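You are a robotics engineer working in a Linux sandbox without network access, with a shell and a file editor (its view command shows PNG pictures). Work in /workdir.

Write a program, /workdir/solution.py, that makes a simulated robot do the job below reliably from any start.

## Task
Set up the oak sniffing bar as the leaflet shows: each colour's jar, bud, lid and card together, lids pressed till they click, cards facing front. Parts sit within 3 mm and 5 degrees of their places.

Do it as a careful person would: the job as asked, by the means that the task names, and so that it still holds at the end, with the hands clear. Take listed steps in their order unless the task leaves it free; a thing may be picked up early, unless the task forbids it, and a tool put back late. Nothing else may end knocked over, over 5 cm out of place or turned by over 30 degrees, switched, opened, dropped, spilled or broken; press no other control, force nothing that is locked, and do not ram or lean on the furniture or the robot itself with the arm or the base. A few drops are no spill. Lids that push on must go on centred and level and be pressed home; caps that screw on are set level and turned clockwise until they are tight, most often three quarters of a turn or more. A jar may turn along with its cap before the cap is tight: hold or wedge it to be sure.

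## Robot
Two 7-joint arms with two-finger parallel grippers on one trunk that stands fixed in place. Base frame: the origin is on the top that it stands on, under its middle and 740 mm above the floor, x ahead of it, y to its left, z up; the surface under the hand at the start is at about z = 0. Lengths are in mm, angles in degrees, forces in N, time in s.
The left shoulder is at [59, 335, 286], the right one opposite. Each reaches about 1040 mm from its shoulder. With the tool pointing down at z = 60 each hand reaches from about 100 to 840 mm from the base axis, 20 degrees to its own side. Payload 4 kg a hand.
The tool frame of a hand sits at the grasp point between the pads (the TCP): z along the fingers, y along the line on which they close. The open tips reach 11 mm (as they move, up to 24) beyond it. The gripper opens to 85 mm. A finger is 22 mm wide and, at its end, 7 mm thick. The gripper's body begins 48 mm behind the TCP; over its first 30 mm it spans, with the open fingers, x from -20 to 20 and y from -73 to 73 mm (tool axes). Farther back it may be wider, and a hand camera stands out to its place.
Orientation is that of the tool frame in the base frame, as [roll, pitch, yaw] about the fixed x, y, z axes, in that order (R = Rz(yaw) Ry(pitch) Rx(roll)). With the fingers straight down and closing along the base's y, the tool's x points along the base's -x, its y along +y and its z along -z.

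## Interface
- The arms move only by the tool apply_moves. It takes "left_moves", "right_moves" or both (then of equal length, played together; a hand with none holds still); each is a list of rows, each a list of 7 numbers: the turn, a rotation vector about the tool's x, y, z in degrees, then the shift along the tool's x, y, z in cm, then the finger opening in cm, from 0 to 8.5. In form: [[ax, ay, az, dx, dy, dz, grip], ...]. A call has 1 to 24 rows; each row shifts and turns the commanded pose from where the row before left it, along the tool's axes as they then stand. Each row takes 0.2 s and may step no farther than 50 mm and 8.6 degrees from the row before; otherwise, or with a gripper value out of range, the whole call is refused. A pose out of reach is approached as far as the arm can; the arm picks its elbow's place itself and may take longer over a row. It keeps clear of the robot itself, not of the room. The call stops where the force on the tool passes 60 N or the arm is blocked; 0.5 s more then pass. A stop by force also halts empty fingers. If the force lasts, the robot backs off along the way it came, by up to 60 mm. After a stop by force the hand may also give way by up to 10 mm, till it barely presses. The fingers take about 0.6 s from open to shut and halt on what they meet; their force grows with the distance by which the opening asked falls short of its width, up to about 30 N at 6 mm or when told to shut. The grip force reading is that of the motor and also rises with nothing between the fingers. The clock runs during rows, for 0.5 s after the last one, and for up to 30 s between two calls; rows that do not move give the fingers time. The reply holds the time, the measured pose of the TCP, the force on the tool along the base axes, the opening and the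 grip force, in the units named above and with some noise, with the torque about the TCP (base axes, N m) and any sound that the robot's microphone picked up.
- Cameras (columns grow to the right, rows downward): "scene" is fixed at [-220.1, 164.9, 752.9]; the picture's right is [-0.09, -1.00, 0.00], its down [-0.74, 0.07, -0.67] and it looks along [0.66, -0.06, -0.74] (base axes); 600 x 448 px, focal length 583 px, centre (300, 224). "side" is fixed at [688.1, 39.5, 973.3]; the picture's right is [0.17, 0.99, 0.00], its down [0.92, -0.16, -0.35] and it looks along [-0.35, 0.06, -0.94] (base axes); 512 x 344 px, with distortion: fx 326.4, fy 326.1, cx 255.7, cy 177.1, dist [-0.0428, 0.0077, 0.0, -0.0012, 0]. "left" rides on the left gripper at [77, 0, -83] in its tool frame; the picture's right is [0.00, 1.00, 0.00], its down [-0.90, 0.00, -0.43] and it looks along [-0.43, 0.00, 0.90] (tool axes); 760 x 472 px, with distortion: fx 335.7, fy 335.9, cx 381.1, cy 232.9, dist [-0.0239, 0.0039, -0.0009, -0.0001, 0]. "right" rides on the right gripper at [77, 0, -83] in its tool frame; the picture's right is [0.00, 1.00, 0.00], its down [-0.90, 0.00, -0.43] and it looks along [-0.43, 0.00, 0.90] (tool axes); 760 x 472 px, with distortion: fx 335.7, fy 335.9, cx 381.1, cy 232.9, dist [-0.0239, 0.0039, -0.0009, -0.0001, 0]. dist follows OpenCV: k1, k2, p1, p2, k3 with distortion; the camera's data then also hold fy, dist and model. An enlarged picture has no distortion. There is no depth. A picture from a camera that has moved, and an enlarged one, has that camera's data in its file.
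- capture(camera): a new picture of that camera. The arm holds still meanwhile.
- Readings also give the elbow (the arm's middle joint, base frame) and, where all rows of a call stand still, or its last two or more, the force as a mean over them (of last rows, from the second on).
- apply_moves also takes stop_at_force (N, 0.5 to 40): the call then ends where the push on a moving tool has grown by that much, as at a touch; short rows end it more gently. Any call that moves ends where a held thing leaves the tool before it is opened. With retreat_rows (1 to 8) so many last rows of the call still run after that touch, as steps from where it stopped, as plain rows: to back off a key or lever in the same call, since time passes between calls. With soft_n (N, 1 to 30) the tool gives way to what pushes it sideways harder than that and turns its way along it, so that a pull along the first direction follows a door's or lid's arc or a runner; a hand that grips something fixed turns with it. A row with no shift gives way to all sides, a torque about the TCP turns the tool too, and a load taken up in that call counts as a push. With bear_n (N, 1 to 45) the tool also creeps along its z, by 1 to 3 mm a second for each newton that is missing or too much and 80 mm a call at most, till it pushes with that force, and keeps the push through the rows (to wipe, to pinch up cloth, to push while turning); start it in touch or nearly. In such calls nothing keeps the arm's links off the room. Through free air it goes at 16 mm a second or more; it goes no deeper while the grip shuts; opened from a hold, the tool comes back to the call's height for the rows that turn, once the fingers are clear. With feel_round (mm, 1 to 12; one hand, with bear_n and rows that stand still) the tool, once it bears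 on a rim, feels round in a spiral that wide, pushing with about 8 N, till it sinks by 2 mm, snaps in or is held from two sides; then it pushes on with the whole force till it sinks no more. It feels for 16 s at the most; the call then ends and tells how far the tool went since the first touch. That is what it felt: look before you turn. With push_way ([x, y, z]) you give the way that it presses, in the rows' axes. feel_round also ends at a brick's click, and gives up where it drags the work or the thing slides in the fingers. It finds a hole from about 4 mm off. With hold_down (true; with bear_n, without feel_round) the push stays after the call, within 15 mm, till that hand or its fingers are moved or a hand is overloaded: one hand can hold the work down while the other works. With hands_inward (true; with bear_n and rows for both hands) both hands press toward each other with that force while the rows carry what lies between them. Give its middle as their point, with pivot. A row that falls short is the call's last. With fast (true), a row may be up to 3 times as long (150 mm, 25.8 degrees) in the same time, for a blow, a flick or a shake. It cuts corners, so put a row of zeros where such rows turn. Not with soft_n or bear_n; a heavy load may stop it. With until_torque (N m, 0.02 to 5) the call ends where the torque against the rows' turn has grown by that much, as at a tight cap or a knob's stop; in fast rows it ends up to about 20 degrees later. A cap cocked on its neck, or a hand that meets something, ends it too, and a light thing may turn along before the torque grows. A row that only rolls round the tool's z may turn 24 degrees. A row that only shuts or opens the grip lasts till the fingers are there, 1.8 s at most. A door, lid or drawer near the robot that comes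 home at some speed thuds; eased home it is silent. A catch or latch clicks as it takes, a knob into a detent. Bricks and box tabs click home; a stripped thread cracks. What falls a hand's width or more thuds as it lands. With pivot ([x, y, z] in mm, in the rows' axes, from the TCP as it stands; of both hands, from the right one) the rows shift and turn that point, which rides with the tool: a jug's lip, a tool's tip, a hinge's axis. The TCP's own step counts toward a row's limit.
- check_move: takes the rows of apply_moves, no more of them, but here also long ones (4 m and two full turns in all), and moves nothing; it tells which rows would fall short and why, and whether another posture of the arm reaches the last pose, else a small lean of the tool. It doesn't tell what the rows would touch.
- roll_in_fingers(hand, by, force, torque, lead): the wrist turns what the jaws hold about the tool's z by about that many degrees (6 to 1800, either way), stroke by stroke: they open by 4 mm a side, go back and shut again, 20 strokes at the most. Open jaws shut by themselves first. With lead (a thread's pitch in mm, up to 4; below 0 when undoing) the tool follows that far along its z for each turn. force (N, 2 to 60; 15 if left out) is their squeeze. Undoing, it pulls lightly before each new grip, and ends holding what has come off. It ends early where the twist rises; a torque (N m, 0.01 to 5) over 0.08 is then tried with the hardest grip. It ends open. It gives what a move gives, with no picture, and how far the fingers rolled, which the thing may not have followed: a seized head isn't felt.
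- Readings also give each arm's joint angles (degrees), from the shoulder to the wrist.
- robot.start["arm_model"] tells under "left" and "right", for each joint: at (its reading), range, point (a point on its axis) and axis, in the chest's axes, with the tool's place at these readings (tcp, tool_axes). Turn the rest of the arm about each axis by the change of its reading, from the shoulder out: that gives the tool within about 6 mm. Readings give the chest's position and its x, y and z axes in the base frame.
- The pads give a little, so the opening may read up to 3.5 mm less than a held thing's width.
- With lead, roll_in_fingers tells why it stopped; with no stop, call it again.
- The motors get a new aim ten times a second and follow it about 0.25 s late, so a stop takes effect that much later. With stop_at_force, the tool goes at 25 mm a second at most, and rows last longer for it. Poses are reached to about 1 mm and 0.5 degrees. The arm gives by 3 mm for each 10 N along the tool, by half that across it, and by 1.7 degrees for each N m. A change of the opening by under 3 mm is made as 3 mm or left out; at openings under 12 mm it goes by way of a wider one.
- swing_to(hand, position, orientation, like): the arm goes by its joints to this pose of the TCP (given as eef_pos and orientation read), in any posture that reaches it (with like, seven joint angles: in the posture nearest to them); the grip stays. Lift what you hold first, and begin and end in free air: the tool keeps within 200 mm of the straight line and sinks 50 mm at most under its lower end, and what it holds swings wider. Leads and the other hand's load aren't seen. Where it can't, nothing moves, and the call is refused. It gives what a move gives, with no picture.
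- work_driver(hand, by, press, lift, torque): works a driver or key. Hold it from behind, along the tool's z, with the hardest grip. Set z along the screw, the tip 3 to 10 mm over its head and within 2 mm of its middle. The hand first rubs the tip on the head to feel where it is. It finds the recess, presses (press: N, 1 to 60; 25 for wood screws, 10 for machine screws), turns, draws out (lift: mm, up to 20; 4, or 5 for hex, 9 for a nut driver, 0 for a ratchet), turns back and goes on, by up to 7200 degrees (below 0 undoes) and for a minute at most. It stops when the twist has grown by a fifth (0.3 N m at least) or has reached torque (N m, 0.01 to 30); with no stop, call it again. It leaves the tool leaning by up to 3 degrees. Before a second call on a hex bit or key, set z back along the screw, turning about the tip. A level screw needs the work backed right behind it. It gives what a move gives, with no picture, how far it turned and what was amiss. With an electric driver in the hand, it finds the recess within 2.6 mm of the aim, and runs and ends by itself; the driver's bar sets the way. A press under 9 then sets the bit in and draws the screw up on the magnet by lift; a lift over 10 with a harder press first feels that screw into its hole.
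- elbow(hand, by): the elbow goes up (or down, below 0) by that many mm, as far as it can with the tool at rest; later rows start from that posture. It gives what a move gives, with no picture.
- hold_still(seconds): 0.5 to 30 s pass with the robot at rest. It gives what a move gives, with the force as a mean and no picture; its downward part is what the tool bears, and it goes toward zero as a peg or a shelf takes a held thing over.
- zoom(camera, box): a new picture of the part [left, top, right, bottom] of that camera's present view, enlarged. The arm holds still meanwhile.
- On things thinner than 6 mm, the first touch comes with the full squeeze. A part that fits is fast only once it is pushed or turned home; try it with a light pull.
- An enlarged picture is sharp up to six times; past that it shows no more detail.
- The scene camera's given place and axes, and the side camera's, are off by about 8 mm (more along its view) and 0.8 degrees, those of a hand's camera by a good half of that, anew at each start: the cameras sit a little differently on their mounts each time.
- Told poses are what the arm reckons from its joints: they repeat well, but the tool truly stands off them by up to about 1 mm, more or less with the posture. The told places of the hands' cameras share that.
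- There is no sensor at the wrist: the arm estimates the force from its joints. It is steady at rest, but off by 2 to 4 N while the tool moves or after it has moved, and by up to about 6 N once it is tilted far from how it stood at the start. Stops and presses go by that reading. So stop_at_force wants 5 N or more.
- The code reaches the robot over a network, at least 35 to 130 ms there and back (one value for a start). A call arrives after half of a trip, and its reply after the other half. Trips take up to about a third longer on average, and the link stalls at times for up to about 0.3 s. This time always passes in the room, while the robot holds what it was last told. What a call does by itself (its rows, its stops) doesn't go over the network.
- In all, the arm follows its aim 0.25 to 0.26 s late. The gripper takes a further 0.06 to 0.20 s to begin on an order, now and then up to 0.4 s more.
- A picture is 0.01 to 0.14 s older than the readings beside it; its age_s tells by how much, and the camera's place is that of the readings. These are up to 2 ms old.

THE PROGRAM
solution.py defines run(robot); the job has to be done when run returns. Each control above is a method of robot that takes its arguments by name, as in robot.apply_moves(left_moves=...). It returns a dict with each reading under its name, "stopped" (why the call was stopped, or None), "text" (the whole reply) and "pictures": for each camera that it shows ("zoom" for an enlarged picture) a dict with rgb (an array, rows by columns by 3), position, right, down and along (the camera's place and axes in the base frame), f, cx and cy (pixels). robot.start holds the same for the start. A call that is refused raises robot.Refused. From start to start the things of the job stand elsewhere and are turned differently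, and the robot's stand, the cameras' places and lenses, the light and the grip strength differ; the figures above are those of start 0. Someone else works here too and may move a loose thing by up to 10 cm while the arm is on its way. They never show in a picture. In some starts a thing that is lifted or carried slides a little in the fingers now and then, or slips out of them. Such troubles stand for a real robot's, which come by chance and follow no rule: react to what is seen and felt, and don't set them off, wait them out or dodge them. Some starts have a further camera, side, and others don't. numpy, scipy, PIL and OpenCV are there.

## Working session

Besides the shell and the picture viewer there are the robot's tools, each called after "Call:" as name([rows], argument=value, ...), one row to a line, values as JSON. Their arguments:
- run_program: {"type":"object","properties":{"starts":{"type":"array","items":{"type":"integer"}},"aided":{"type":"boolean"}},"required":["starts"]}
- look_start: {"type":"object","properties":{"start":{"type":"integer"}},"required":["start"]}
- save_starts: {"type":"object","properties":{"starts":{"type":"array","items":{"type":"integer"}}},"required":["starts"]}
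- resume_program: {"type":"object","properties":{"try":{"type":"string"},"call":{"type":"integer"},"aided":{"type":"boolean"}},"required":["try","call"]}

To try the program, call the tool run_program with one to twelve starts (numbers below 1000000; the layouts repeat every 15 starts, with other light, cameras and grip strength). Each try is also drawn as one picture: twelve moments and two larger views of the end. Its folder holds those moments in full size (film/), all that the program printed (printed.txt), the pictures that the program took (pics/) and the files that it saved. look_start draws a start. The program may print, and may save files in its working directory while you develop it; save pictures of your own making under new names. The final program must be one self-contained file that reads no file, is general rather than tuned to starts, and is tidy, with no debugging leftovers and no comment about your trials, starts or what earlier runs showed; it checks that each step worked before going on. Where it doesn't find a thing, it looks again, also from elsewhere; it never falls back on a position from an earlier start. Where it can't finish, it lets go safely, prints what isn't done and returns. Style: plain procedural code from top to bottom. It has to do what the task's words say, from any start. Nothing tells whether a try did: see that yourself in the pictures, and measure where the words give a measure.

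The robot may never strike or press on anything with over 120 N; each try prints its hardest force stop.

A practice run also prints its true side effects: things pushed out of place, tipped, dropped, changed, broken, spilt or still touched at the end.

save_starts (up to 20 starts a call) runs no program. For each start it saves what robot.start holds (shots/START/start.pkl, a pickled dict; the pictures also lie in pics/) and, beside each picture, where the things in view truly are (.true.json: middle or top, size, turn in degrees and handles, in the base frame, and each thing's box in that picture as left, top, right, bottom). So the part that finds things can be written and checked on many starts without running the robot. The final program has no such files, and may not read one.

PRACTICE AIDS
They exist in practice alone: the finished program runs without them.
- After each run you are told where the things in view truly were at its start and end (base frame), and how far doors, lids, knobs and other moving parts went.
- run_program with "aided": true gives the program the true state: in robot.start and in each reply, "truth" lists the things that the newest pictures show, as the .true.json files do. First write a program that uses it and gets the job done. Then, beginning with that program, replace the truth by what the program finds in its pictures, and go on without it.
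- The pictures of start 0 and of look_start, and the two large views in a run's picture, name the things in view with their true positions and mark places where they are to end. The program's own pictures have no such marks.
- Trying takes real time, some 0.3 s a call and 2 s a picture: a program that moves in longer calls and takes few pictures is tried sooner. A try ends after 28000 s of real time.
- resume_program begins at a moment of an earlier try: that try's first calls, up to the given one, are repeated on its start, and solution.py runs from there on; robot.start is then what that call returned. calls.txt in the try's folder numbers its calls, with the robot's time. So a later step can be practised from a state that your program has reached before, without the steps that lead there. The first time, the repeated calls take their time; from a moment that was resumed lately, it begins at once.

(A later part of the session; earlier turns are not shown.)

View /workdir/dev/m1.png

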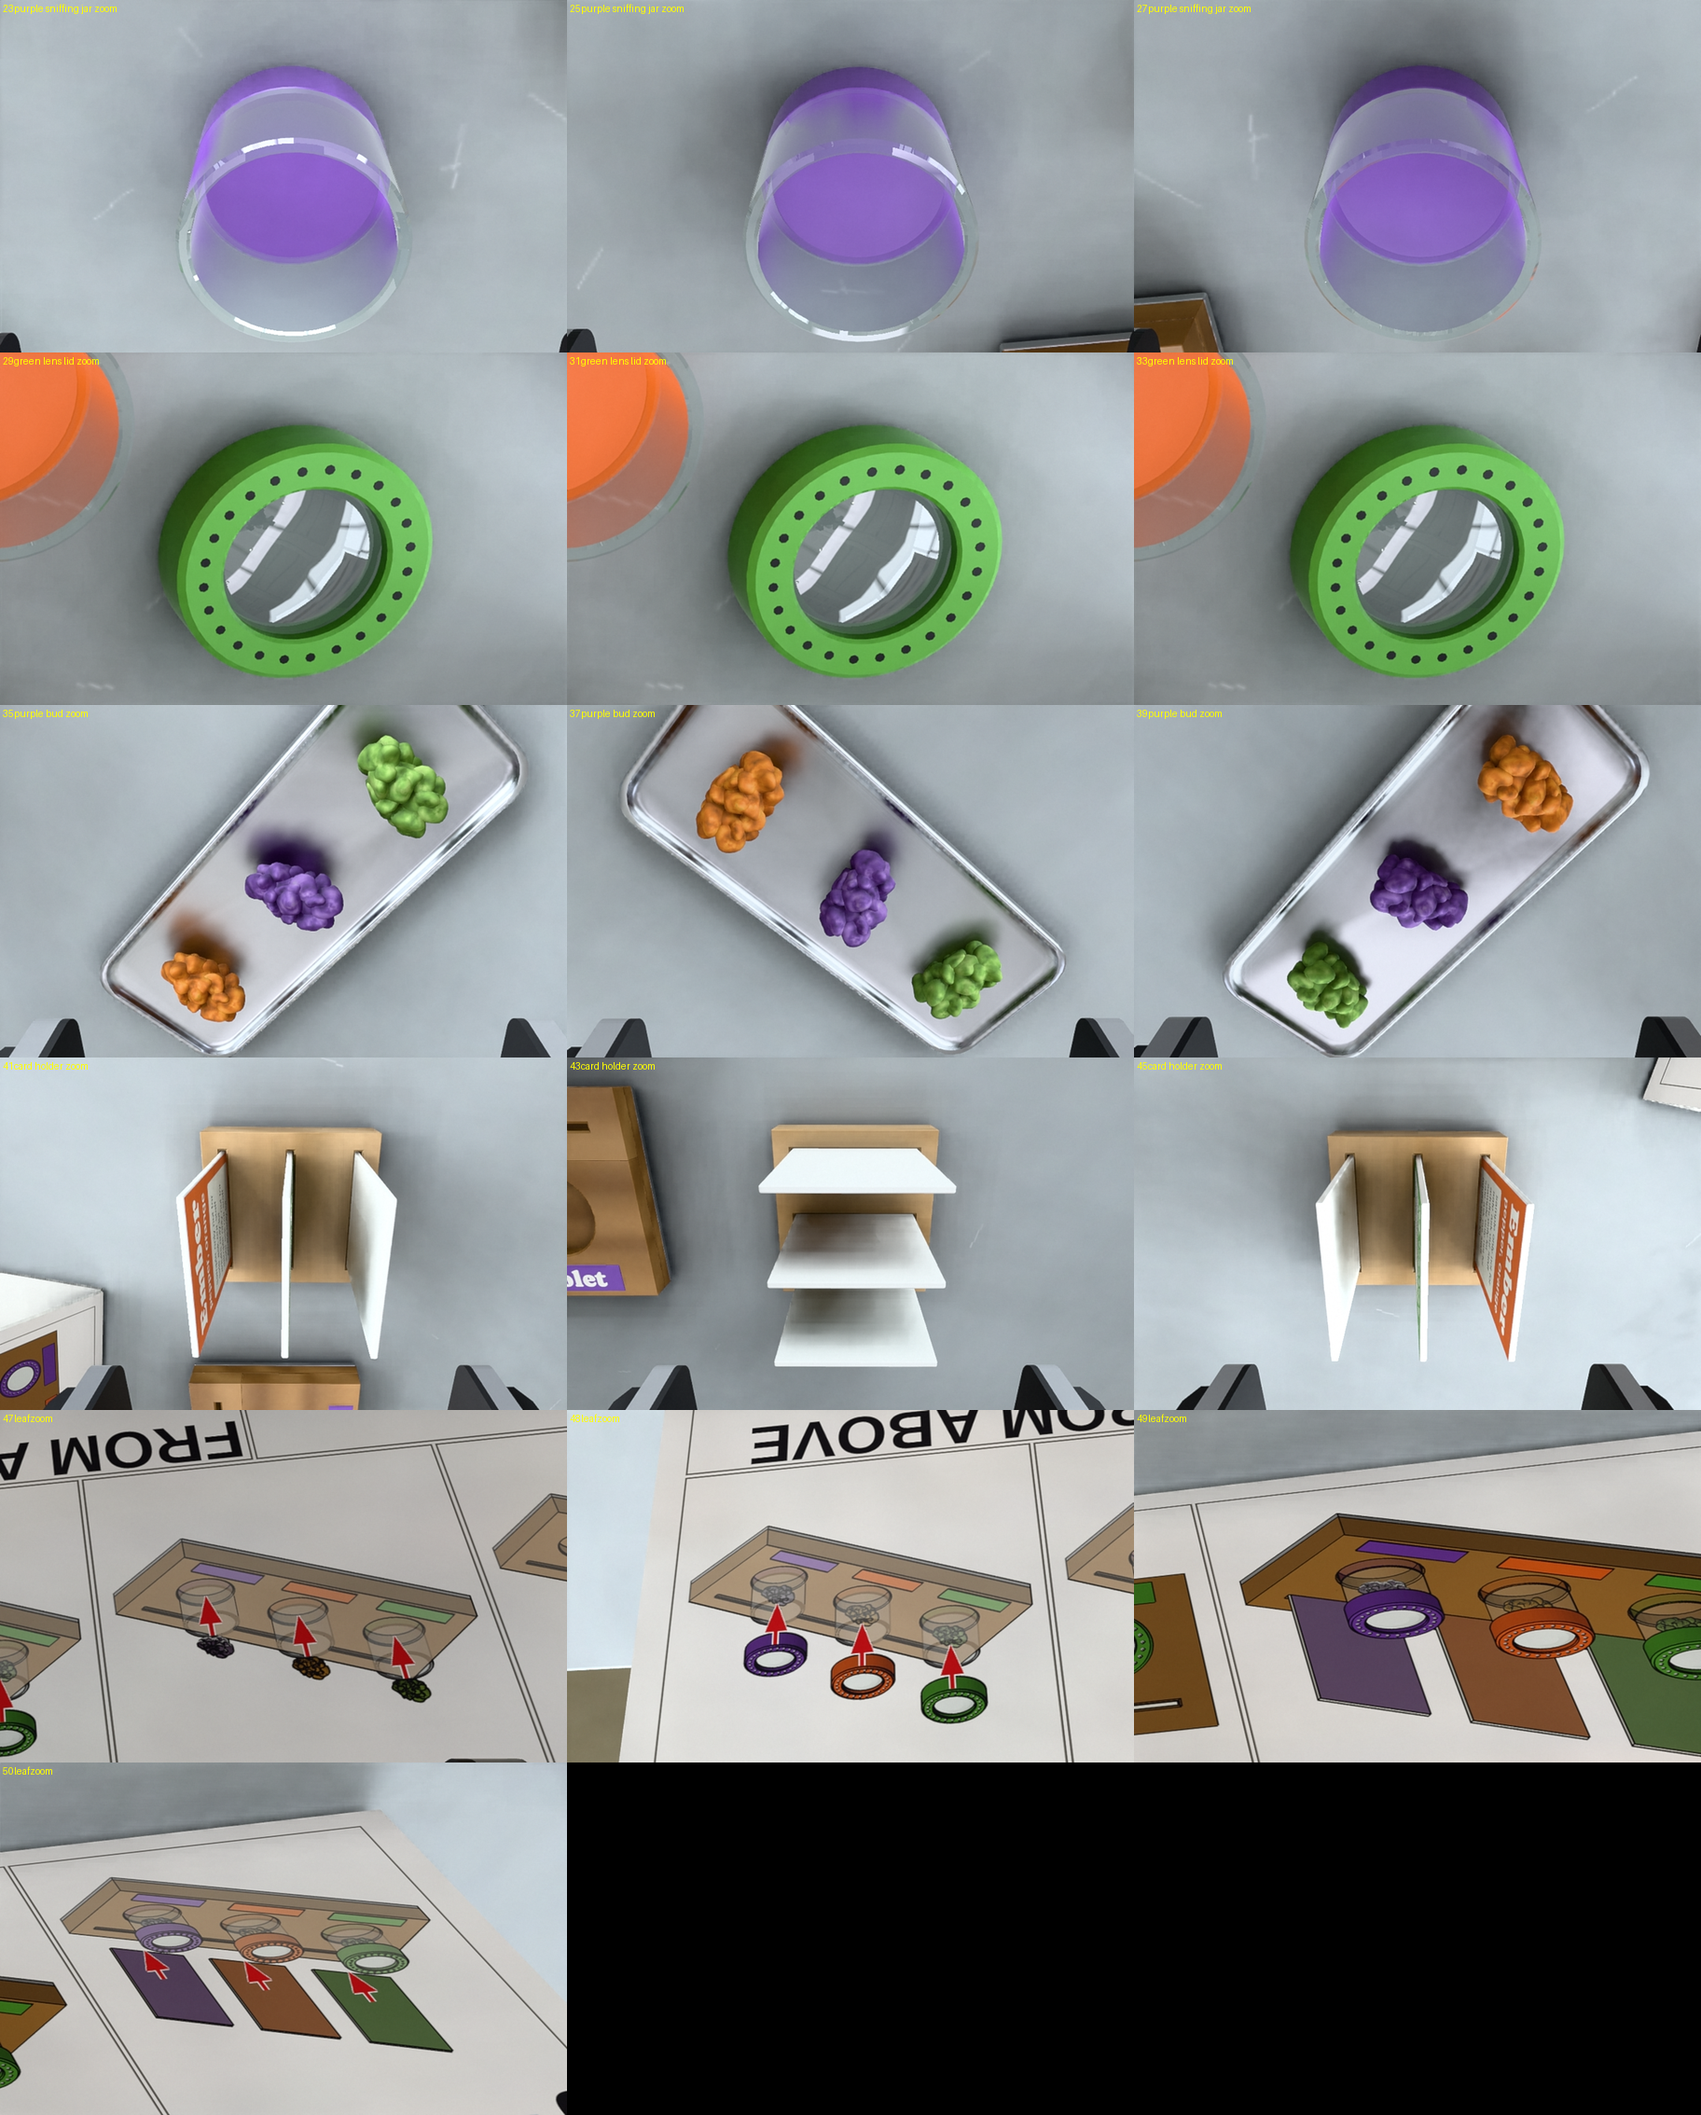

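```bash
cd /workdir; cat > dev/p1_head.py <<'E'
"""Sets up the oak sniffing bar in the leaflet's order: jars, buds, lids, cards.

Lengths are in mm and angles in degrees. A pose is [x, y, z, yaw, pitch, roll] in the base frame.
A thing's pose is that of the middle of its underside; its front faces its own -y.
A hand's pose is that of its TCP, with z up along the wrist, y along the closing line and the camera towards -x.
"""
from types import SimpleNamespace

import cv2
import numpy as np
from scipy.optimize import least_squares
from scipy.spatial.transform import Rotation

COLOURS = ("green", "orange", "purple")
SIDE = {"left": 1, "right": -1}
HAND_TO_TOOL = np.diag([-1.0, 1.0, -1.0])
SHOULDER_X, SHOULDER_Y, WRIST_LENGTH = 60, 330, 309

BAR_TOP, STATION_PITCH = 26, 96
SEATS = {"jar": (-8, 15), "bud": (-8, 35), "lid": (-8, 61), "card": (42, 15)}
HOLDER_SLOTS = (-38, 0, 38)

# Solids: pose of the middle, half sizes, and the radius by which the outline is rounded outwards.
SHAPES = {
    "jar": [((0, 0, 26, 0, 0, 0), (0, 0, 26), 25)],
    "bud": [((0, 0, 10, 0, 0, 0), (6, 0, 10), 11)],
    "lid": [((0, 0, 8, 0, 0, 0), (0, 0, 8), 28)],
    "card": [((0, 0, 58, 0, 0, 0), (35, 3, 58), 0)],
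    "bar": [((0, 0, 13, 0, 0, 0), (150, 62, 14), 0)],
    "holder": [((0, 0, 13, 0, 0, 0), (46, 50, 13), 0)],
    "leaflet": [((0, -29, 133, 0, 0, -27), (210, 4, 149), 8), ((0, 67, 133, 0, 0, 12.5), (210, 4, 136), 8),
                ((0, 20, 50, 0, 0, 0), (210, 70, 50), 0)],
    "robot": [((0, 0, 30, 0, 0, 0), (0, 0, 30), 50), ((-20, 0, 80, 0, 0, 0), (90, 28, 32), 0),
              ((-70, 0, 405, 0, -15, 0), (0, 0, 320), 24),
              ((60, 330, 170, 0, 0, 0), (0, 0, 170), 52), ((60, -330, 170, 0, 0, 0), (0, 0, 170), 52)],
}

S = SimpleNamespace()


class Trouble(Exception):
    """A step did not work out."""


# ---------------------------------------------------------------- geometry

def pose(*values):
    return np.array(list(values) + [0] * (6 - len(values)), float)


def axes(p):
    return Rotation.from_euler("ZYX", p[3:], degrees=True).as_matrix()


def pose_of(position, rotation):
    return np.r_[position, Rotation.from_matrix(rotation).as_euler("ZYX", degrees=True)]


def to_world(p, points):
    return np.asarray(points, float) @ axes(p).T + p[:3]


def to_local(p, points):
    return (np.asarray(points, float) - p[:3]) @ axes(p)


def compose(p, q):
    return pose_of(to_world(p, q[:3]), axes(p) @ axes(q))


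def inverse(p):
    return pose_of(to_local(p, [0, 0, 0]), axes(p).T)


def raised(p, height):
    return p + pose(0, 0, height)


def wrap(angle):
    return (angle + 180) % 360 - 180


def lattice(xs, ys, zs):
    return np.stack(np.meshgrid(xs, ys, zs, indexing="ij"), -1).reshape(-1, 3).astype(float)


def circle(radius, z, count=24):
    a = np.arange(count) * 2 * np.pi / count
    return np.c_[radius * np.cos(a), radius * np.sin(a), np.full(count, z)]


def station(colour):
    return (COLOURS.index(colour) - 1) * STATION_PITCH


def seat(kind, colour):
    """Where a part belongs, by the bar's latest pose."""
    return compose(S.places["bar", None], pose(station(colour), *SEATS[kind]))


E
cat > dev/p2_move.py <<'E'
# ---------------------------------------------------------------- moving

def command(name, **arguments):
    try:
        reply = getattr(S.robot, name)(**arguments)
    except S.robot.Refused as refusal:
        raise Trouble(f"{name} was refused: {refusal}")
    if "left_eef_pos" in reply:
        S.readings = reply
    return reply


def reading(hand, name):
    return S.readings[f"{hand}_{name}"]


def hand_pose(hand):
    tool = Rotation.from_euler("xyz", reading(hand, "orientation"), degrees=True).as_matrix()
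    return pose_of(reading(hand, "eef_pos"), tool @ HAND_TO_TOOL)


def between(start, goals, step, turn):
    """Poses from start through the goals, no farther apart than step and turn."""
    poses = [start]
    for goal in goals:
        change = goal - poses[-1]
        count = int(max(np.linalg.norm(change[:3]) / step, np.abs(change[3:]).sum() / turn)) + 1
        poses += list(np.linspace(poses[-1], goal, count + 1)[1:])
    return poses


def rows_along(hand, goals, step, turn):
    poses = between(hand_pose(hand), goals, step, turn)
    rows = []
    for a, b in zip(poses, poses[1:]):
        tool = axes(a) @ HAND_TO_TOOL
        spin = Rotation.from_matrix(tool.T @ axes(b) @ HAND_TO_TOOL).as_rotvec(degrees=True)
        rows.append(np.r_[spin, (b - a)[:3] @ tool / 10, S.opening[hand] / 10].tolist())
    return rows


def play(hand, rows, **options):
    for first in range(0, len(rows), 24):
        reply = command("apply_moves", **{hand + "_moves": rows[first:first + 24]}, **options)
        if reply["stopped"]:
            break
    return reply


def still(hand, count=1, **options):
    return play(hand, [[0, 0, 0, 0, 0, 0, S.opening[hand] / 10]] * count, **options)


def set_opening(hand, opening):
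    S.opening[hand] = opening
    still(hand, 2)


def shift(hand, goal, step=30, **options):
    """A straight move that turns the hand the short way round."""
    now = hand_pose(hand)
    goal = pose(*goal[:3], now[3] + wrap(goal[3] - now[3]), *goal[4:])
    return play(hand, rows_along(hand, [goal], step, 6), **options)


def lift(hand, height, step=20):
    reply = shift(hand, raised(hand_pose(hand), height), step)
    if reply["stopped"]:
        raise Trouble(reply["stopped"])


def lower(hand, z, force, step=4):
    """Goes straight down to z or to a touch; tells how far above z the hand stays."""
    now = hand_pose(hand)
    shift(hand, raised(now, z - now[2]), step, stop_at_force=force)
    return hand_pose(hand)[2] - z


def settle(hand, goal, point=(0, 0, 0), within=0.5):
    """Moves to a nearby pose until the given point of the hand is within so much of its place."""
    for _ in range(5):
        error = to_world(hand_pose(hand), point) - to_world(goal, point)
        if np.hypot(*error[:2]) < within and abs(error[2]) < 2 and abs(wrap(hand_pose(hand)[3] - goal[3])) < 0.5:
            return
        shift(hand, goal, 10)


# ---------------------------------------------------------------- keeping clear

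def finger_reach(opening):
    """How far the fingertips reach below the TCP."""
    return np.sqrt(57 ** 2 - (opening / 2 - 6.3) ** 2) - 33


def hand_points(opening):
    """Points on the outside of the fingers, the gripper, its camera and the wrist."""
    tip, half = -finger_reach(opening), opening / 2
    outline = [(11, half, tip), (11, half + 7, tip), (11, half + 14, tip + 14), (14, half + 19, tip + 30),
               (18, half + 26, tip + 46), (20, 56 + opening / 5, 48), (20, 56 + opening / 5, 70)]
    parts = [lattice((-x, 0, x), (-y, y), [z]) for x, y, z in outline]
    parts += [lattice((-20, 20), (-30, 0, 30), [50]), lattice((-102, -80, -58), (-25, 0, 25), (60, 90, 125)),
              lattice([68], (-30, 0, 30), (90, 120, 150))]
    return np.vstack(parts + [circle(50, z, 12) for z in range(80, 340, 32)])


def load_points(hand):
    """Points on what the hand holds, in the hand's frame."""
    if S.load[hand] is None:
        return np.zeros((0, 3))
    kind, grasp = S.load[hand]
    middle, half, radius = SHAPES[kind][0]
    core = lattice(*[np.unique([-h, 0, h]) for h in half]) + middle[:3]
    return to_world(grasp, (core[:, None] + circle(radius, 0, 8)).reshape(-1, 3))


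def solids(ignore=()):
    things = {**S.places, **{part: seat(*part) for part in S.done}, ("robot", None): pose()}
    return [(compose(place, pose(*middle)), half, radius) for name, place in things.items() if name not in ignore
            for middle, half, radius in SHAPES[name[0]]]


def clearance(poses, points, obstacles):
    cloud = np.vstack([to_world(p, points) for p in poses])
    least = np.inf
    for middle, half, radius in obstacles:
        out = np.maximum(np.abs(to_local(middle, cloud)) - half, 0)
        least = min(least, np.hypot(np.maximum(np.hypot(out[:, 0], out[:, 1]) - radius, 0), out[:, 2]).min())
    return least


def polar(hand, point):
    """Distance and bearing from the hand's shoulder."""
    x, y = point[0] - SHOULDER_X, point[1] - SIDE[hand] * SHOULDER_Y
    return np.array([np.hypot(x, y), np.degrees(np.arctan2(y, x))])


def wrist_polar(hand, p):
    return polar(hand, to_world(p, (0, 0, WRIST_LENGTH)))


def last_joint(hand, goal):
    """About where the arm's last joint will stand at the goal."""
    now = hand_pose(hand)
    swing = wrist_polar(hand, goal)[1] - wrist_polar(hand, now)[1]
    return wrap(reading(hand, "joint angles")[6] - (goal[3] - now[3]) + swing)


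def route(hand, goal, below=0):
    """Poses that lead up, round the shoulder and down to the goal, or None. The arm must also reach below it."""
    now = hand_pose(hand)
    swing = wrist_polar(hand, goal)[1] - wrist_polar(hand, now)[1]
    turn = reading(hand, "joint angles")[6] - last_joint(hand, goal) + swing
    goal = pose(*goal[:3], now[3] + turn, *goal[4:])
    points = np.vstack([hand_points(S.opening[hand]), load_points(hand)])
    lowest = 88 - min((points @ axes(p)[2]).min() for p in (now, goal))
    sweep = np.linspace(now, goal, 7)
    distance, bearing = np.linspace(polar(hand, now), polar(hand, goal), 7).T
    arc = sweep.copy()
    arc[:, 0] = SHOULDER_X + distance * np.cos(np.radians(bearing))
    arc[:, 1] = SIDE[hand] * SHOULDER_Y + distance * np.sin(np.radians(bearing))
    obstacles, tries = solids(), 0
    margin = min(18, clearance([raised(p, max(lowest - p[2], 0)) for p in (now, goal)], points, obstacles) - 1)
    for floor in lowest + np.array([0, 25, 50, 90, 140, 210]):
        for way in (sweep.copy(), arc.copy()):
            way[:, 2] = np.maximum(way[:, 2], floor)
            if clearance(between(way[0], way[1:], 15, 10), points, obstacles) < max(margin, 4):
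                continue
            rows = rows_along(hand, [*way, goal, raised(goal, -below)], 400, 90)
            if "short" not in command("check_move", **{hand + "_moves": rows})["text"]:
                return [*way, goal]
            tries += 1
            if tries == 4:
                return None
    return None


def follow(hand, way):
    now = hand_pose(hand)
    reply = play(hand, rows_along(hand, way + way[-1:], 40, 8))
    if reply["stopped"]:
        raise Trouble(reply["stopped"])
    now = hand_pose(hand)
    if np.linalg.norm(now[:3] - way[-1][:3]) > 12 or abs(wrap(now[3] - way[-1][3])) > 4:
        raise Trouble("the arm fell short of its goal")


def travel(hand, goal):
    """Takes the hand to the goal if there is a clear way; tells whether it did."""
    use(hand)
    way = route(hand, goal)
    if way:
        follow(hand, way)
    return bool(way)


def unwind(hand):
    """Brings a raised arm into its elbow-up posture in front of its shoulder."""
    command("swing_to", hand=hand, position=[400, SIDE[hand] * SHOULDER_Y, 430], orientation=[180, 0, 0],
            like=[0, 10, 0, 70, 0, 100, 0])


def park(hand):
    way = route(hand, pose(230, SIDE[hand] * 590, 450, 180 + SIDE[hand] * 57))
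    if not way:
        lift(hand, 430 - hand_pose(hand)[2], 40)
        unwind(hand)
        way = route(hand, pose(230, SIDE[hand] * 590, 450, 180 + SIDE[hand] * 57))
    if way:
        follow(hand, way)


def use(hand):
    """One arm works at a time; the other waits at its side."""
    if S.active != hand:
        park(S.active)
        S.active = hand


def approach(options, opening, above, ignore, hands=None):
    """Takes a hand to so much above the best of the poses that it can reach; tells the hand and that pose."""
    points, obstacles = hand_points(opening), solids(ignore)
    hands = hands or sorted(SIDE, key=lambda hand: hand != S.active)
    ranked = []
    for option in options:
        room = clearance([raised(option, z) for z in np.linspace(0, above, 6)], points, obstacles)
        for hand in hands:
            if room > 3 and 248 < wrist_polar(hand, option)[0] < 700:
                strain = max(abs(last_joint(hand, option)) - 100, 0) / 8 + abs(option[4]) / 2
                ranked.append((strain + 60 / min(room, 20) + 6 * (hand != S.active), hand, option))
    ranked.sort(key=lambda entry: entry[0])
    for first in range(0, min(len(ranked), 90), 10):
        for _, hand, option in sorted(ranked[first:first + 10], key=lambda entry: entry[1] != ranked[first][1]):
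            use(hand)
            if S.load[hand] is None:
                S.opening[hand] = opening
            way = route(hand, raised(option, above), above)
            if way:
                follow(hand, way)
                return hand, option
    raise Trouble("no hand finds a clear way there")


E
cat > dev/hook.py <<'E'


import pickle, time
np.set_printoptions(suppress=True,precision=2,linewidth=200)
LOG=[]; TRUE={}; COUNT={}
_command=command
def command(name,**a):
    r=_command(name,**a); COUNT[name]=COUNT.get(name,0)+1; COUNT['n']=COUNT.get('n',0)+1
    for t in r.get('truth') or []: TRUE[t['name']]=t
    if name in('capture','zoom'):
        p=dict(r['pictures'][a['camera'] if name=='capture' else 'zoom']); h=a['camera']
        p.update(cam=h,tag=getattr(S,'tag',''),zoom=name=='zoom',truth=dict(TRUE),n=COUNT['n'],mount=getattr(S,'mount',{}).get(h),places=dict(S.places),done=set(S.done))
        if h in SIDE: p.update(hand=hand_pose(h),gap=reading(h,'finger_gap'),load=S.load[h])
        p['jpg']=cv2.imencode('.jpg',p.pop('rgb'),[cv2.IMWRITE_JPEG_QUALITY,97,cv2.IMWRITE_JPEG_SAMPLING_FACTOR,cv2.IMWRITE_JPEG_SAMPLING_FACTOR_444])[1]
        LOG.append(p)
    if name=='check_move': S.why=r['text']
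    elif r.get('stopped') and 'stop_at_force' not in a: print('  !! stopped',COUNT['n'],r['stopped'])
    if r.get('heard'): print('  heard',COUNT['n'],r['heard'])
    return r
NAMES={'jar':'%s sniffing jar','bud':'%s bud','lid':'%s lens lid','card':'%s name card','bar':'oak jar bar','holder':'card holder','leaflet':'leaflet'}
def true_pose(kind,colour=None,T=None):
    n=NAMES[kind]; t=(T or TRUE).get(n%colour if colour else n)
    return None if t is None else pose(*t['centre'][:2],t['foot_top_z'][0],t['yaw'])
def save_log(): pickle.dump(LOG,open('log.pkl','wb'))
E
cat > dev/c1.py <<'E'
def run(robot):
    S.robot,S.readings=robot,robot.start
    S.opening={h:85 for h in SIDE}; S.load={h:None for h in SIDE}; S.places={}; S.done=set()
    for t in robot.start['truth']: TRUE[t['name']]=t
    def shot(h,tag): S.tag=tag; command('capture',camera=h)
    def know():
        for k in('bar','holder','leaflet'):
            if true_pose(k) is not None: S.places[k,None]=true_pose(k)
        for k in('jar','lid','bud','card'):
            for c in COLOURS:
                if true_pose(k,c) is not None: S.places[k,c]=true_pose(k,c)
    try:
        for h in SIDE: lift(h,430-hand_pose(h)[2],40)
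        for h in SIDE: unwind(h)
        S.active='right'
        for h,s in SIDE.items():
            for p in (pose(260,s*170,430,180-s*10),pose(380,s*250,430,-s*-90+180-180*1),pose(450,s*170,430,0)):
                ok=travel(h,p)
                if ok: shot(h,'survey')
                else: print('survey fails',h,p,S.why)
        know(); bar=S.places['bar',None]
        for h in('right','left'):
            use(h)
            for z,x,turns in((320,0,(-120,0,120)),(140,-60,(120,0,-120)),(140,60,(-120,0,120))):
                p=compose(bar,pose(x,-25,z))
                for t in turns:
                    p[3]=180+polar(h,p)[1]+t
                    if travel(h,p): shot(h,'cal %d %d'%(z,x))
                    else: print('cal fails',h,p,S.why[:150])
        know()
        for kind,z,op in(('jar',42,66),('lid',21,72)):
            for c in COLOURS:
                P=S.places[kind,c]; n0=COUNT['check_move']; t0=time.process_time()
                opts=[]
                for pitch in(0,10,20,30,-10):
                    for yaw in range(0,360,15):
                        tip=pose(P[0],P[1],z-finger_reach(56)+3+11*abs(np.sin(np.radians(pitch))),yaw,pitch)
                        opts.append(compose(tip,pose(0,0,finger_reach(56))))
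                try:
                    h,o=approach(opts,op,100,[(kind,c)]); shot(h,kind+' '+c)
                    print(kind,c,h[0],o[3:5],'room %.0f'%clearance([o],hand_points(op),solids([(kind,c)])),'chk',COUNT['check_move']-n0,'cpu %.0f'%(time.process_time()-t0),'elb',int(reading(h,'elbow')[2]))
                except Trouble as e: print(kind,c,'FAIL',e,S.why[:200])
        for c in COLOURS[:2]:
            P=S.places['bud',c]
            try:
                h,o=approach([compose(pose(P[0],P[1],120,y),pose(77)) for y in range(0,360,30)],40,0,[]); shot(h,'bud '+c)
            except Trouble as e: print('bud FAIL',e)
        P=S.places['holder',None]
        h,o=approach([pose(P[0],P[1],220,y) for y in range(0,360,30)],85,0,[])
        for t in(-135,-45,45,135):
            if travel(h,pose(P[0],P[1],220,180+polar(h,P)[1]+t)): shot(h,'holder')
            else: print('holder fails',t)
        park(h); print(COUNT,S.readings['clock'])
    finally: save_log()
E
cat dev/p1_head.py dev/p2_move.py dev/hook.py dev/c1.py > solution.py; python3 -c "import solution"
```

```text
(no output)
```

Call:
run_program(starts=[11,13], aided=true)

```text
start 11: the program ran to its end; ended at 239 s after 193 calls; force stops 0; side effects: none; picture: runs/020_start11/film.png
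truly, at the start (base frame, mm): oak jar bar middle [350.0, -74.0, 14.0], turned -51.0 degrees; green sniffing jar middle [78.0, 55.0, 26.0], turned -20.0 degrees; green bud middle [479.0, -392.0, 14.0], turned 8.0 degrees; green name card middle [539.0, -210.0, 63.0], turned -46.0 degrees; orange sniffing jar middle [199.0, 56.0, 26.0], turned -47.0 degrees; orange bud middle [449.0, -300.0, 14.0], turned 22.0 degrees; orange name card middle [566.0, -183.0, 63.0], turned -46.0 degrees; purple sniffing jar middle [107.0, -86.0, 26.0], turned -36.0 degrees; purple bud middle [464.0, -346.0, 14.0], turned 36.0 degrees; purple name card middle [511.0, -237.0, 63.0], turned -46.0 degrees; green lens lid middle [295.0, 169.0, 8.0], turned -64.0 degrees; orange lens lid middle [126.0, 166.0, 8.0], turned -46.0 degrees; purple lens lid middle [201.0, 246.0, 8.0], turned -23.0 degrees; leaflet middle [576.0, 22.0, 133.0], turned -38.0 degrees; sample tray middle [463.0, -346.0, 4.0], turned -72.0 degrees; card holder middle [538.0, -211.0, 13.0], turned -46.0 degrees
truly, at the end (base frame, mm): oak jar bar middle [350.0, -74.0, 14.0], turned -51.0 degrees; green sniffing jar middle [78.0, 55.0, 26.0], turned -20.0 degrees; green bud middle [479.0, -392.0, 14.0], turned 8.0 degrees; green name card middle [539.0, -210.0, 63.0], turned -46.0 degrees; orange sniffing jar middle [199.0, 56.0, 26.0], turned -47.0 degrees; orange bud middle [449.0, -300.0, 14.0], turned 22.0 degrees; orange name card middle [566.0, -183.0, 63.0], turned -46.0 degrees; purple sniffing jar middle [107.0, -86.0, 26.0], turned -36.0 degrees; purple bud middle [464.0, -346.0, 14.0], turned 36.0 degrees; purple name card middle [511.0, -237.0, 63.0], turned -46.0 degrees; green lens lid middle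 [295.0, 169.0, 8.0], turned -64.0 degrees; orange lens lid middle [126.0, 166.0, 8.0], turned -46.0 degrees; purple lens lid middle [201.0, 246.0, 8.0], turned -23.0 degrees
cal fails right [330.57 -89.73 320.   221.61   0.     0.  ] right hand would fall short: row 2, 3, 4, 5, 6, 7, 8, 9 (row 2: joint 6, 7 at its end (1 is at the shoulder); short by 1.0 mm and 15.0 degrees; anothe
cal fails right [330.57 -89.73 320.   341.61   0.     0.  ] right hand would fall short: row 2, 3, 4, 5, 6 (row 2: joint 6, 7 at its end (1 is at the shoulder); short by 1.0 mm and 35.0 degrees; another posture
cal fails right [292.81 -43.1  140.   350.94   0.     0.  ] right hand would fall short: row 2, 3, 4, 5, 6 (row 2: joint 6, 7 at its end (1 is at the shoulder); short by 26.0 mm and 36.0 degrees; another postur
cal fails right [292.81 -43.1  140.   230.94   0.     0.  ] right hand would fall short: row 2, 3, 4, 5, 6, 7, 8, 9 (row 2: joint 6, 7 at its end (1 is at the shoulder); short by 20.0 mm and 14.0 degrees; anoth
cal fails right [ 368.33 -136.36  140.    212.13    0.      0.  ] right hand would fall short: row 2, 3, 4, 5, 6, 7, 8, 9 (row 2: joint 6, 7 at its end (1 is at the shoulder); short by 2.0 mm and 4.0 degrees; another
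cal fails right [ 368.33 -136.36  140.    332.13    0.      0.  ] right hand would fall short: row 2, 3, 4, 5, 6 (row 2: joint 6, 7 at its end (1 is at the shoulder); short by 1.0 mm and 24.0 degrees; another posture
jar green l [-150.  -10.] room 16 chk 1 cpu 0 elb 701
jar orange l [120.   0.] room 29 chk 1 cpu 0 elb 692
jar purple l [75.  0.] room 21 chk 1 cpu 0 elb 652
lid green l [30.  0.] room 21 chk 1 cpu 0 elb 681
lid orange r [0. 0.] room 31 chk 2 cpu 0 elb 572
lid purple r [15.  0.] room 41 chk 1 cpu 0 elb 516
holder fails -45
holder fails 45
{'apply_moves': 48, 'n': 193, 'swing_to': 5, 'check_move': 112, 'capture': 28} 239.2

start 13: the program ran to its end; ended at 266 s after 321 calls; force stops 0; side effects: none; picture: runs/020_start13/film.png
truly, at the start (base frame, mm): oak jar bar middle [296.0, -48.0, 14.0], turned -46.0 degrees; green sniffing jar middle [-10.0, 119.0, 26.0], turned -48.0 degrees; green bud middle [370.0, -366.0, 14.0], turned 49.0 degrees; green name card middle [643.0, -150.0, 63.0], turned -77.0 degrees; orange sniffing jar middle [154.0, 133.0, 26.0], turned -36.0 degrees; orange bud middle [288.0, -317.0, 14.0], turned 63.0 degrees; orange name card middle [680.0, -141.0, 63.0], turned -77.0 degrees; purple sniffing jar middle [120.0, -36.0, 26.0], turned -35.0 degrees; purple bud middle [329.0, -341.0, 14.0], turned 77.0 degrees; purple name card middle [606.0, -158.0, 63.0], turned -77.0 degrees; green lens lid middle [261.0, 213.0, 8.0], turned -49.0 degrees; orange lens lid middle [73.0, 225.0, 8.0], turned -50.0 degrees; purple lens lid middle [173.0, 267.0, 8.0], turned -31.0 degrees; leaflet middle [462.0, 225.0, 133.0], turned -47.0 degrees; sample tray middle [329.0, -341.0, 4.0], turned -31.0 degrees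; card holder middle [642.0, -150.0, 13.0], turned -77.0 degrees
truly, at the end (base frame, mm): oak jar bar middle [296.0, -48.0, 14.0], turned -46.0 degrees; green sniffing jar middle [-10.0, 119.0, 26.0], turned -48.0 degrees; green bud middle [370.0, -366.0, 14.0], turned 49.0 degrees; green name card middle [643.0, -150.0, 63.0], turned -77.0 degrees; orange sniffing jar middle [154.0, 133.0, 26.0], turned -36.0 degrees; orange bud middle [288.0, -317.0, 14.0], turned 63.0 degrees; orange name card middle [680.0, -141.0, 63.0], turned -77.0 degrees; purple sniffing jar middle [120.0, -36.0, 26.0], turned -35.0 degrees; purple bud middle [329.0, -341.0, 14.0], turned 77.0 degrees; purple name card middle [606.0, -158.0, 63.0], turned -77.0 degrees; green lens lid middle [261.0, 213.0, 8.0], turned -49.0 degrees; orange lens lid middle [73.0, 225.0, 8.0], turned -50.0 degrees; purple lens lid middle [173.0, 267.0, 8.0], turned -31.0 degrees
cal fails right [278.02 -65.37 320.   230.52   0.     0.  ] right hand would fall short: row 2, 3, 4, 5, 6, 7, 8, 9 (row 2: joint 6, 7 at its end (1 is at the shoulder); short by 1.0 mm and 13.0 degrees; anothe
cal fails right [278.02 -65.37 320.   350.52   0.     0.  ] right hand would fall short: row 2, 3, 4, 5, 6 (row 2: joint 6, 7 at its end (1 is at the shoulder); short by 1.0 mm and 32.0 degrees; another posture
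cal fails right [236.34 -22.21 140.   360.19   0.     0.  ] right hand would fall short: row 2, 3, 4, 5, 6 (row 2: joint 6, 7 at its end (1 is at the shoulder); short by 24.0 mm and 32.0 degrees; another postur
cal fails right [236.34 -22.21 140.   240.19   0.     0.  ] right hand would fall short: row 2, 3, 4, 5, 6, 7, 8, 9 (row 2: joint 6, 7 at its end (1 is at the shoulder); short by 15.0 mm and 11.0 degrees; anoth
cal fails right [ 319.7  -108.53  140.    220.46    0.      0.  ] right hand would fall short: row 3, 4, 5, 6, 7, 8, 9 (row 3: joint 6, 7 at its end (1 is at the shoulder); short by 1.0 mm and 19.0 degrees; another p
cal fails right [ 319.7  -108.53  140.    340.46    0.      0.  ] right hand would fall short: row 2, 3, 4, 5, 6 (row 2: joint 6, 7 at its end (1 is at the shoulder); short by 1.0 mm and 20.0 degrees; another posture
jar green r [-135.    0.] room 22 chk 2 cpu 0 elb 634
jar orange r [60.  0.] room 31 chk 9 cpu 0 elb 625
jar purple l [120.   0.] room 15 chk 66 cpu 1 elb 678
lid green l [ 75. -10.] room 18 chk 1 cpu 0 elb 696
lid orange r [-30.  20.] room 8 chk 10 cpu 0 elb 550
lid purple l [-90.  30.] room 19 chk 78 cpu 2 elb 682
holder fails -45
holder fails 45
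holder fails 135
{'apply_moves': 52, 'n': 321, 'swing_to': 5, 'check_move': 237, 'capture': 27} 266.3
```

```bash
cd /workdir; cat > /tmp/v.py <<'E'
import pickle,numpy as np
np.set_printoptions(suppress=True,precision=1,linewidth=200)
for f in('runs/007_start11/log.pkl','runs/010_start7/log.pkl'):
    L=pickle.load(open(f,'rb'))
    for p in L:
        if p['box'] is not None or 'placed' in p['tag'] or ' in' in p['tag']: continue
        P,R=p['tool']; M=R@np.diag([-1,1,-1]); yaw=np.degrees(np.arctan2(M[1,0],M[0,0]))
        az=np.degrees(np.arctan2(P[1]-(330 if p['cam']=='left' else -330),P[0]-60))
        print(p['cam'][0],P,'rel %.0f az %.0f'%((yaw-az)%360-180,az),p['q'])
E
python3 /tmp/v.py
```

```text
l [260.6 168.9 430.7] rel 29 az -39 [ 15.4  -7.5 -18.5  90.2  -2.7  96.9 -24.6]
l [450.3 169.8 430.2] rel -158 az -22 [  8.2  16.9 -21.4  65.    6.4  99.4 152.4]
l [349.8 -74.9 201.4] rel -120 az -54 [ 39.6  33.  -23.9  84.5  14.1  65.3 108.6]
l [350.2 -74.  200.8] rel -30 az -54 [52.3 30.7 -3.  85.3  1.9 63.9 28.7]
l [350.5 -73.8 199. ] rel 60 az -54 [ 66.1  31.1  19.2  86.2 -11.1  64.3 -50.5]
l [349.6 -74.2 200.9] rel 150 az -54 [  79.7   34.9   42.2   86.1  -24.3   68.7 -129.3]
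l [349.5 -74.5 109. ] rel -0 az -54 [55.1 37.3  1.6 92.6 -1.5 49.9  1.8]
r [ 259.3 -169.6  429.6] rel -29 az 39 [ 18.4  -7.7 -16.8  90.6  -1.7  96.7 -25.4]
r [ 451.1 -169.4  428.5] rel 158 az 22 [  9.1  16.8 -18.7  65.2   4.5  99.1 153.8]
r [350.5 -75.2 199.8] rel 120 az 41 [ 24.5  19.3 -21.8 106.2   8.6  56.2 111.3]
r [349.3 -73.8 200.1] rel 30 az 42 [ 38.   17.7  -4.3 106.7   1.7  55.7  28.5]
r [350.9 -74.1 199.7] rel -60 az 41 [ 51.1  17.6  12.7 107.1  -4.5  55.7 -55.1]
r [349.6 -74.1 199.6] rel -150 az 41 [  66.3   19.1   32.9  107.6  -12.5   57.  -136.4]
r [349.3 -74.6 110.9] rel -0 az 41 [ 37.6  26.4  -5.1 114.4   3.9  39.2  -3.8]
l [290.9 242.9 110.8] rel -22 az -21 [ 11.6  13.6 -10.2 137.7   4.7  29.1  17.5]
l [457.1 -41.1  77.8] rel 0 az -43 [ 37.3  45.6 -10.   83.3   9.2  51.9  -7. ]
l [402.5 292.6 109.2] rel -30 az -6 [ -1.4  23.1  -9.3 121.6   5.7  35.8  24.8]
l [434.7  52.4  77.4] rel -0 az -37 [ 30.7  37.8  -8.7 100.6   8.3  42.   -7.2]
r [ 255.9 -274.4   90.2] rel 6 az 16 [-39.4  46.  -86.  144.9  62.9  53.5 -72.7]
r [456.7 -39.5  99.3] rel 68 az 36 [ -1.5  71.2 -86.1  92.3  71.3  85.9  14.7]
r [ 253.3 -229.4   89. ] rel -19 az 27 [-24.7  36.6 -74.1 143.   58.5  42.6 -88. ]
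r [434.3  53.2 100.4] rel 58 az 46 [ 11.6  77.5 -92.3  82.8  77.9  93.6   8.8]
l [552.6 376.7  89.7] rel -48 az 5 [-7.  39.1 -2.4 93.7  2.2 47.3 46.6]
l [455.  -40.5  96. ] rel 0 az -43 [41.4 43.3 -2.6 83.2  1.9 53.3 -1.3]
l [347.2 369.8  89.7] rel -44 az 8 [ -9.2  20.7  -1.2 132.5   0.8  27.   43.8]
l [434.4  52.3  95.3] rel 0 az -37 [34.2 35.6 -3.2 99.7  2.5 44.6 -2. ]
r [ 462.1 -224.7  179.9] rel 89 az 15 [-29.8  64.7 -98.3 102.   63.5  92.1  29.5]
r [505.2 -27.4 141.7] rel 70 az 34 [  0.9  68.6 -85.8  79.4  68.5  90.3  24.5]
r [ 537.5 -207.2  179.4] rel 90 az 14 [-23.1  66.  -92.5  86.6  66.2  93.8  39.4]
r [481.3  63.6 143.3] rel 61 az 43 [ 13.5  68.8 -82.5  70.2  67.7  90.2  21.7]
```

```bash
cd /workdir; python3 - <<'E'
s=open('dev/p2_move.py').read()
a=s.index('def last_joint'); b=s.index('def route')
s=s[:a]+'''def unwrapped(hand, goal):
    """The goal with its yaw on the turn that keeps the arm's last joint in range, and that joint's angle there."""
    now = hand_pose(hand)
    swing = wrist_polar(hand, goal)[1] - wrist_polar(hand, now)[1]
    neutral = now[3] + swing + SIDE[hand] * reading(hand, "joint angles")[6]
    twist = wrap(goal[3] - neutral)
    return pose(*goal[:3], neutral + twist, *goal[4:]), abs(twist)


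'''+s[b:]
s=s.replace('''    now = hand_pose(hand)
    swing = wrist_polar(hand, goal)[1] - wrist_polar(hand, now)[1]
    turn = reading(hand, "joint angles")[6] - last_joint(hand, goal) + swing
    goal = pose(*goal[:3], now[3] + turn, *goal[4:])
''','''    now, goal = hand_pose(hand), unwrapped(hand, goal)[0]
''').replace('abs(last_joint(hand, option))','unwrapped(hand, option)[1]').replace('''def follow(hand, way):
    now = hand_pose(hand)
''','''def follow(hand, way):
''')
open('dev/p2_move.py','w').write(s)
E
cat dev/p1_head.py dev/p2_move.py dev/hook.py dev/c1.py > solution.py; python3 -c "import solution"
```

```text
(no output)
```

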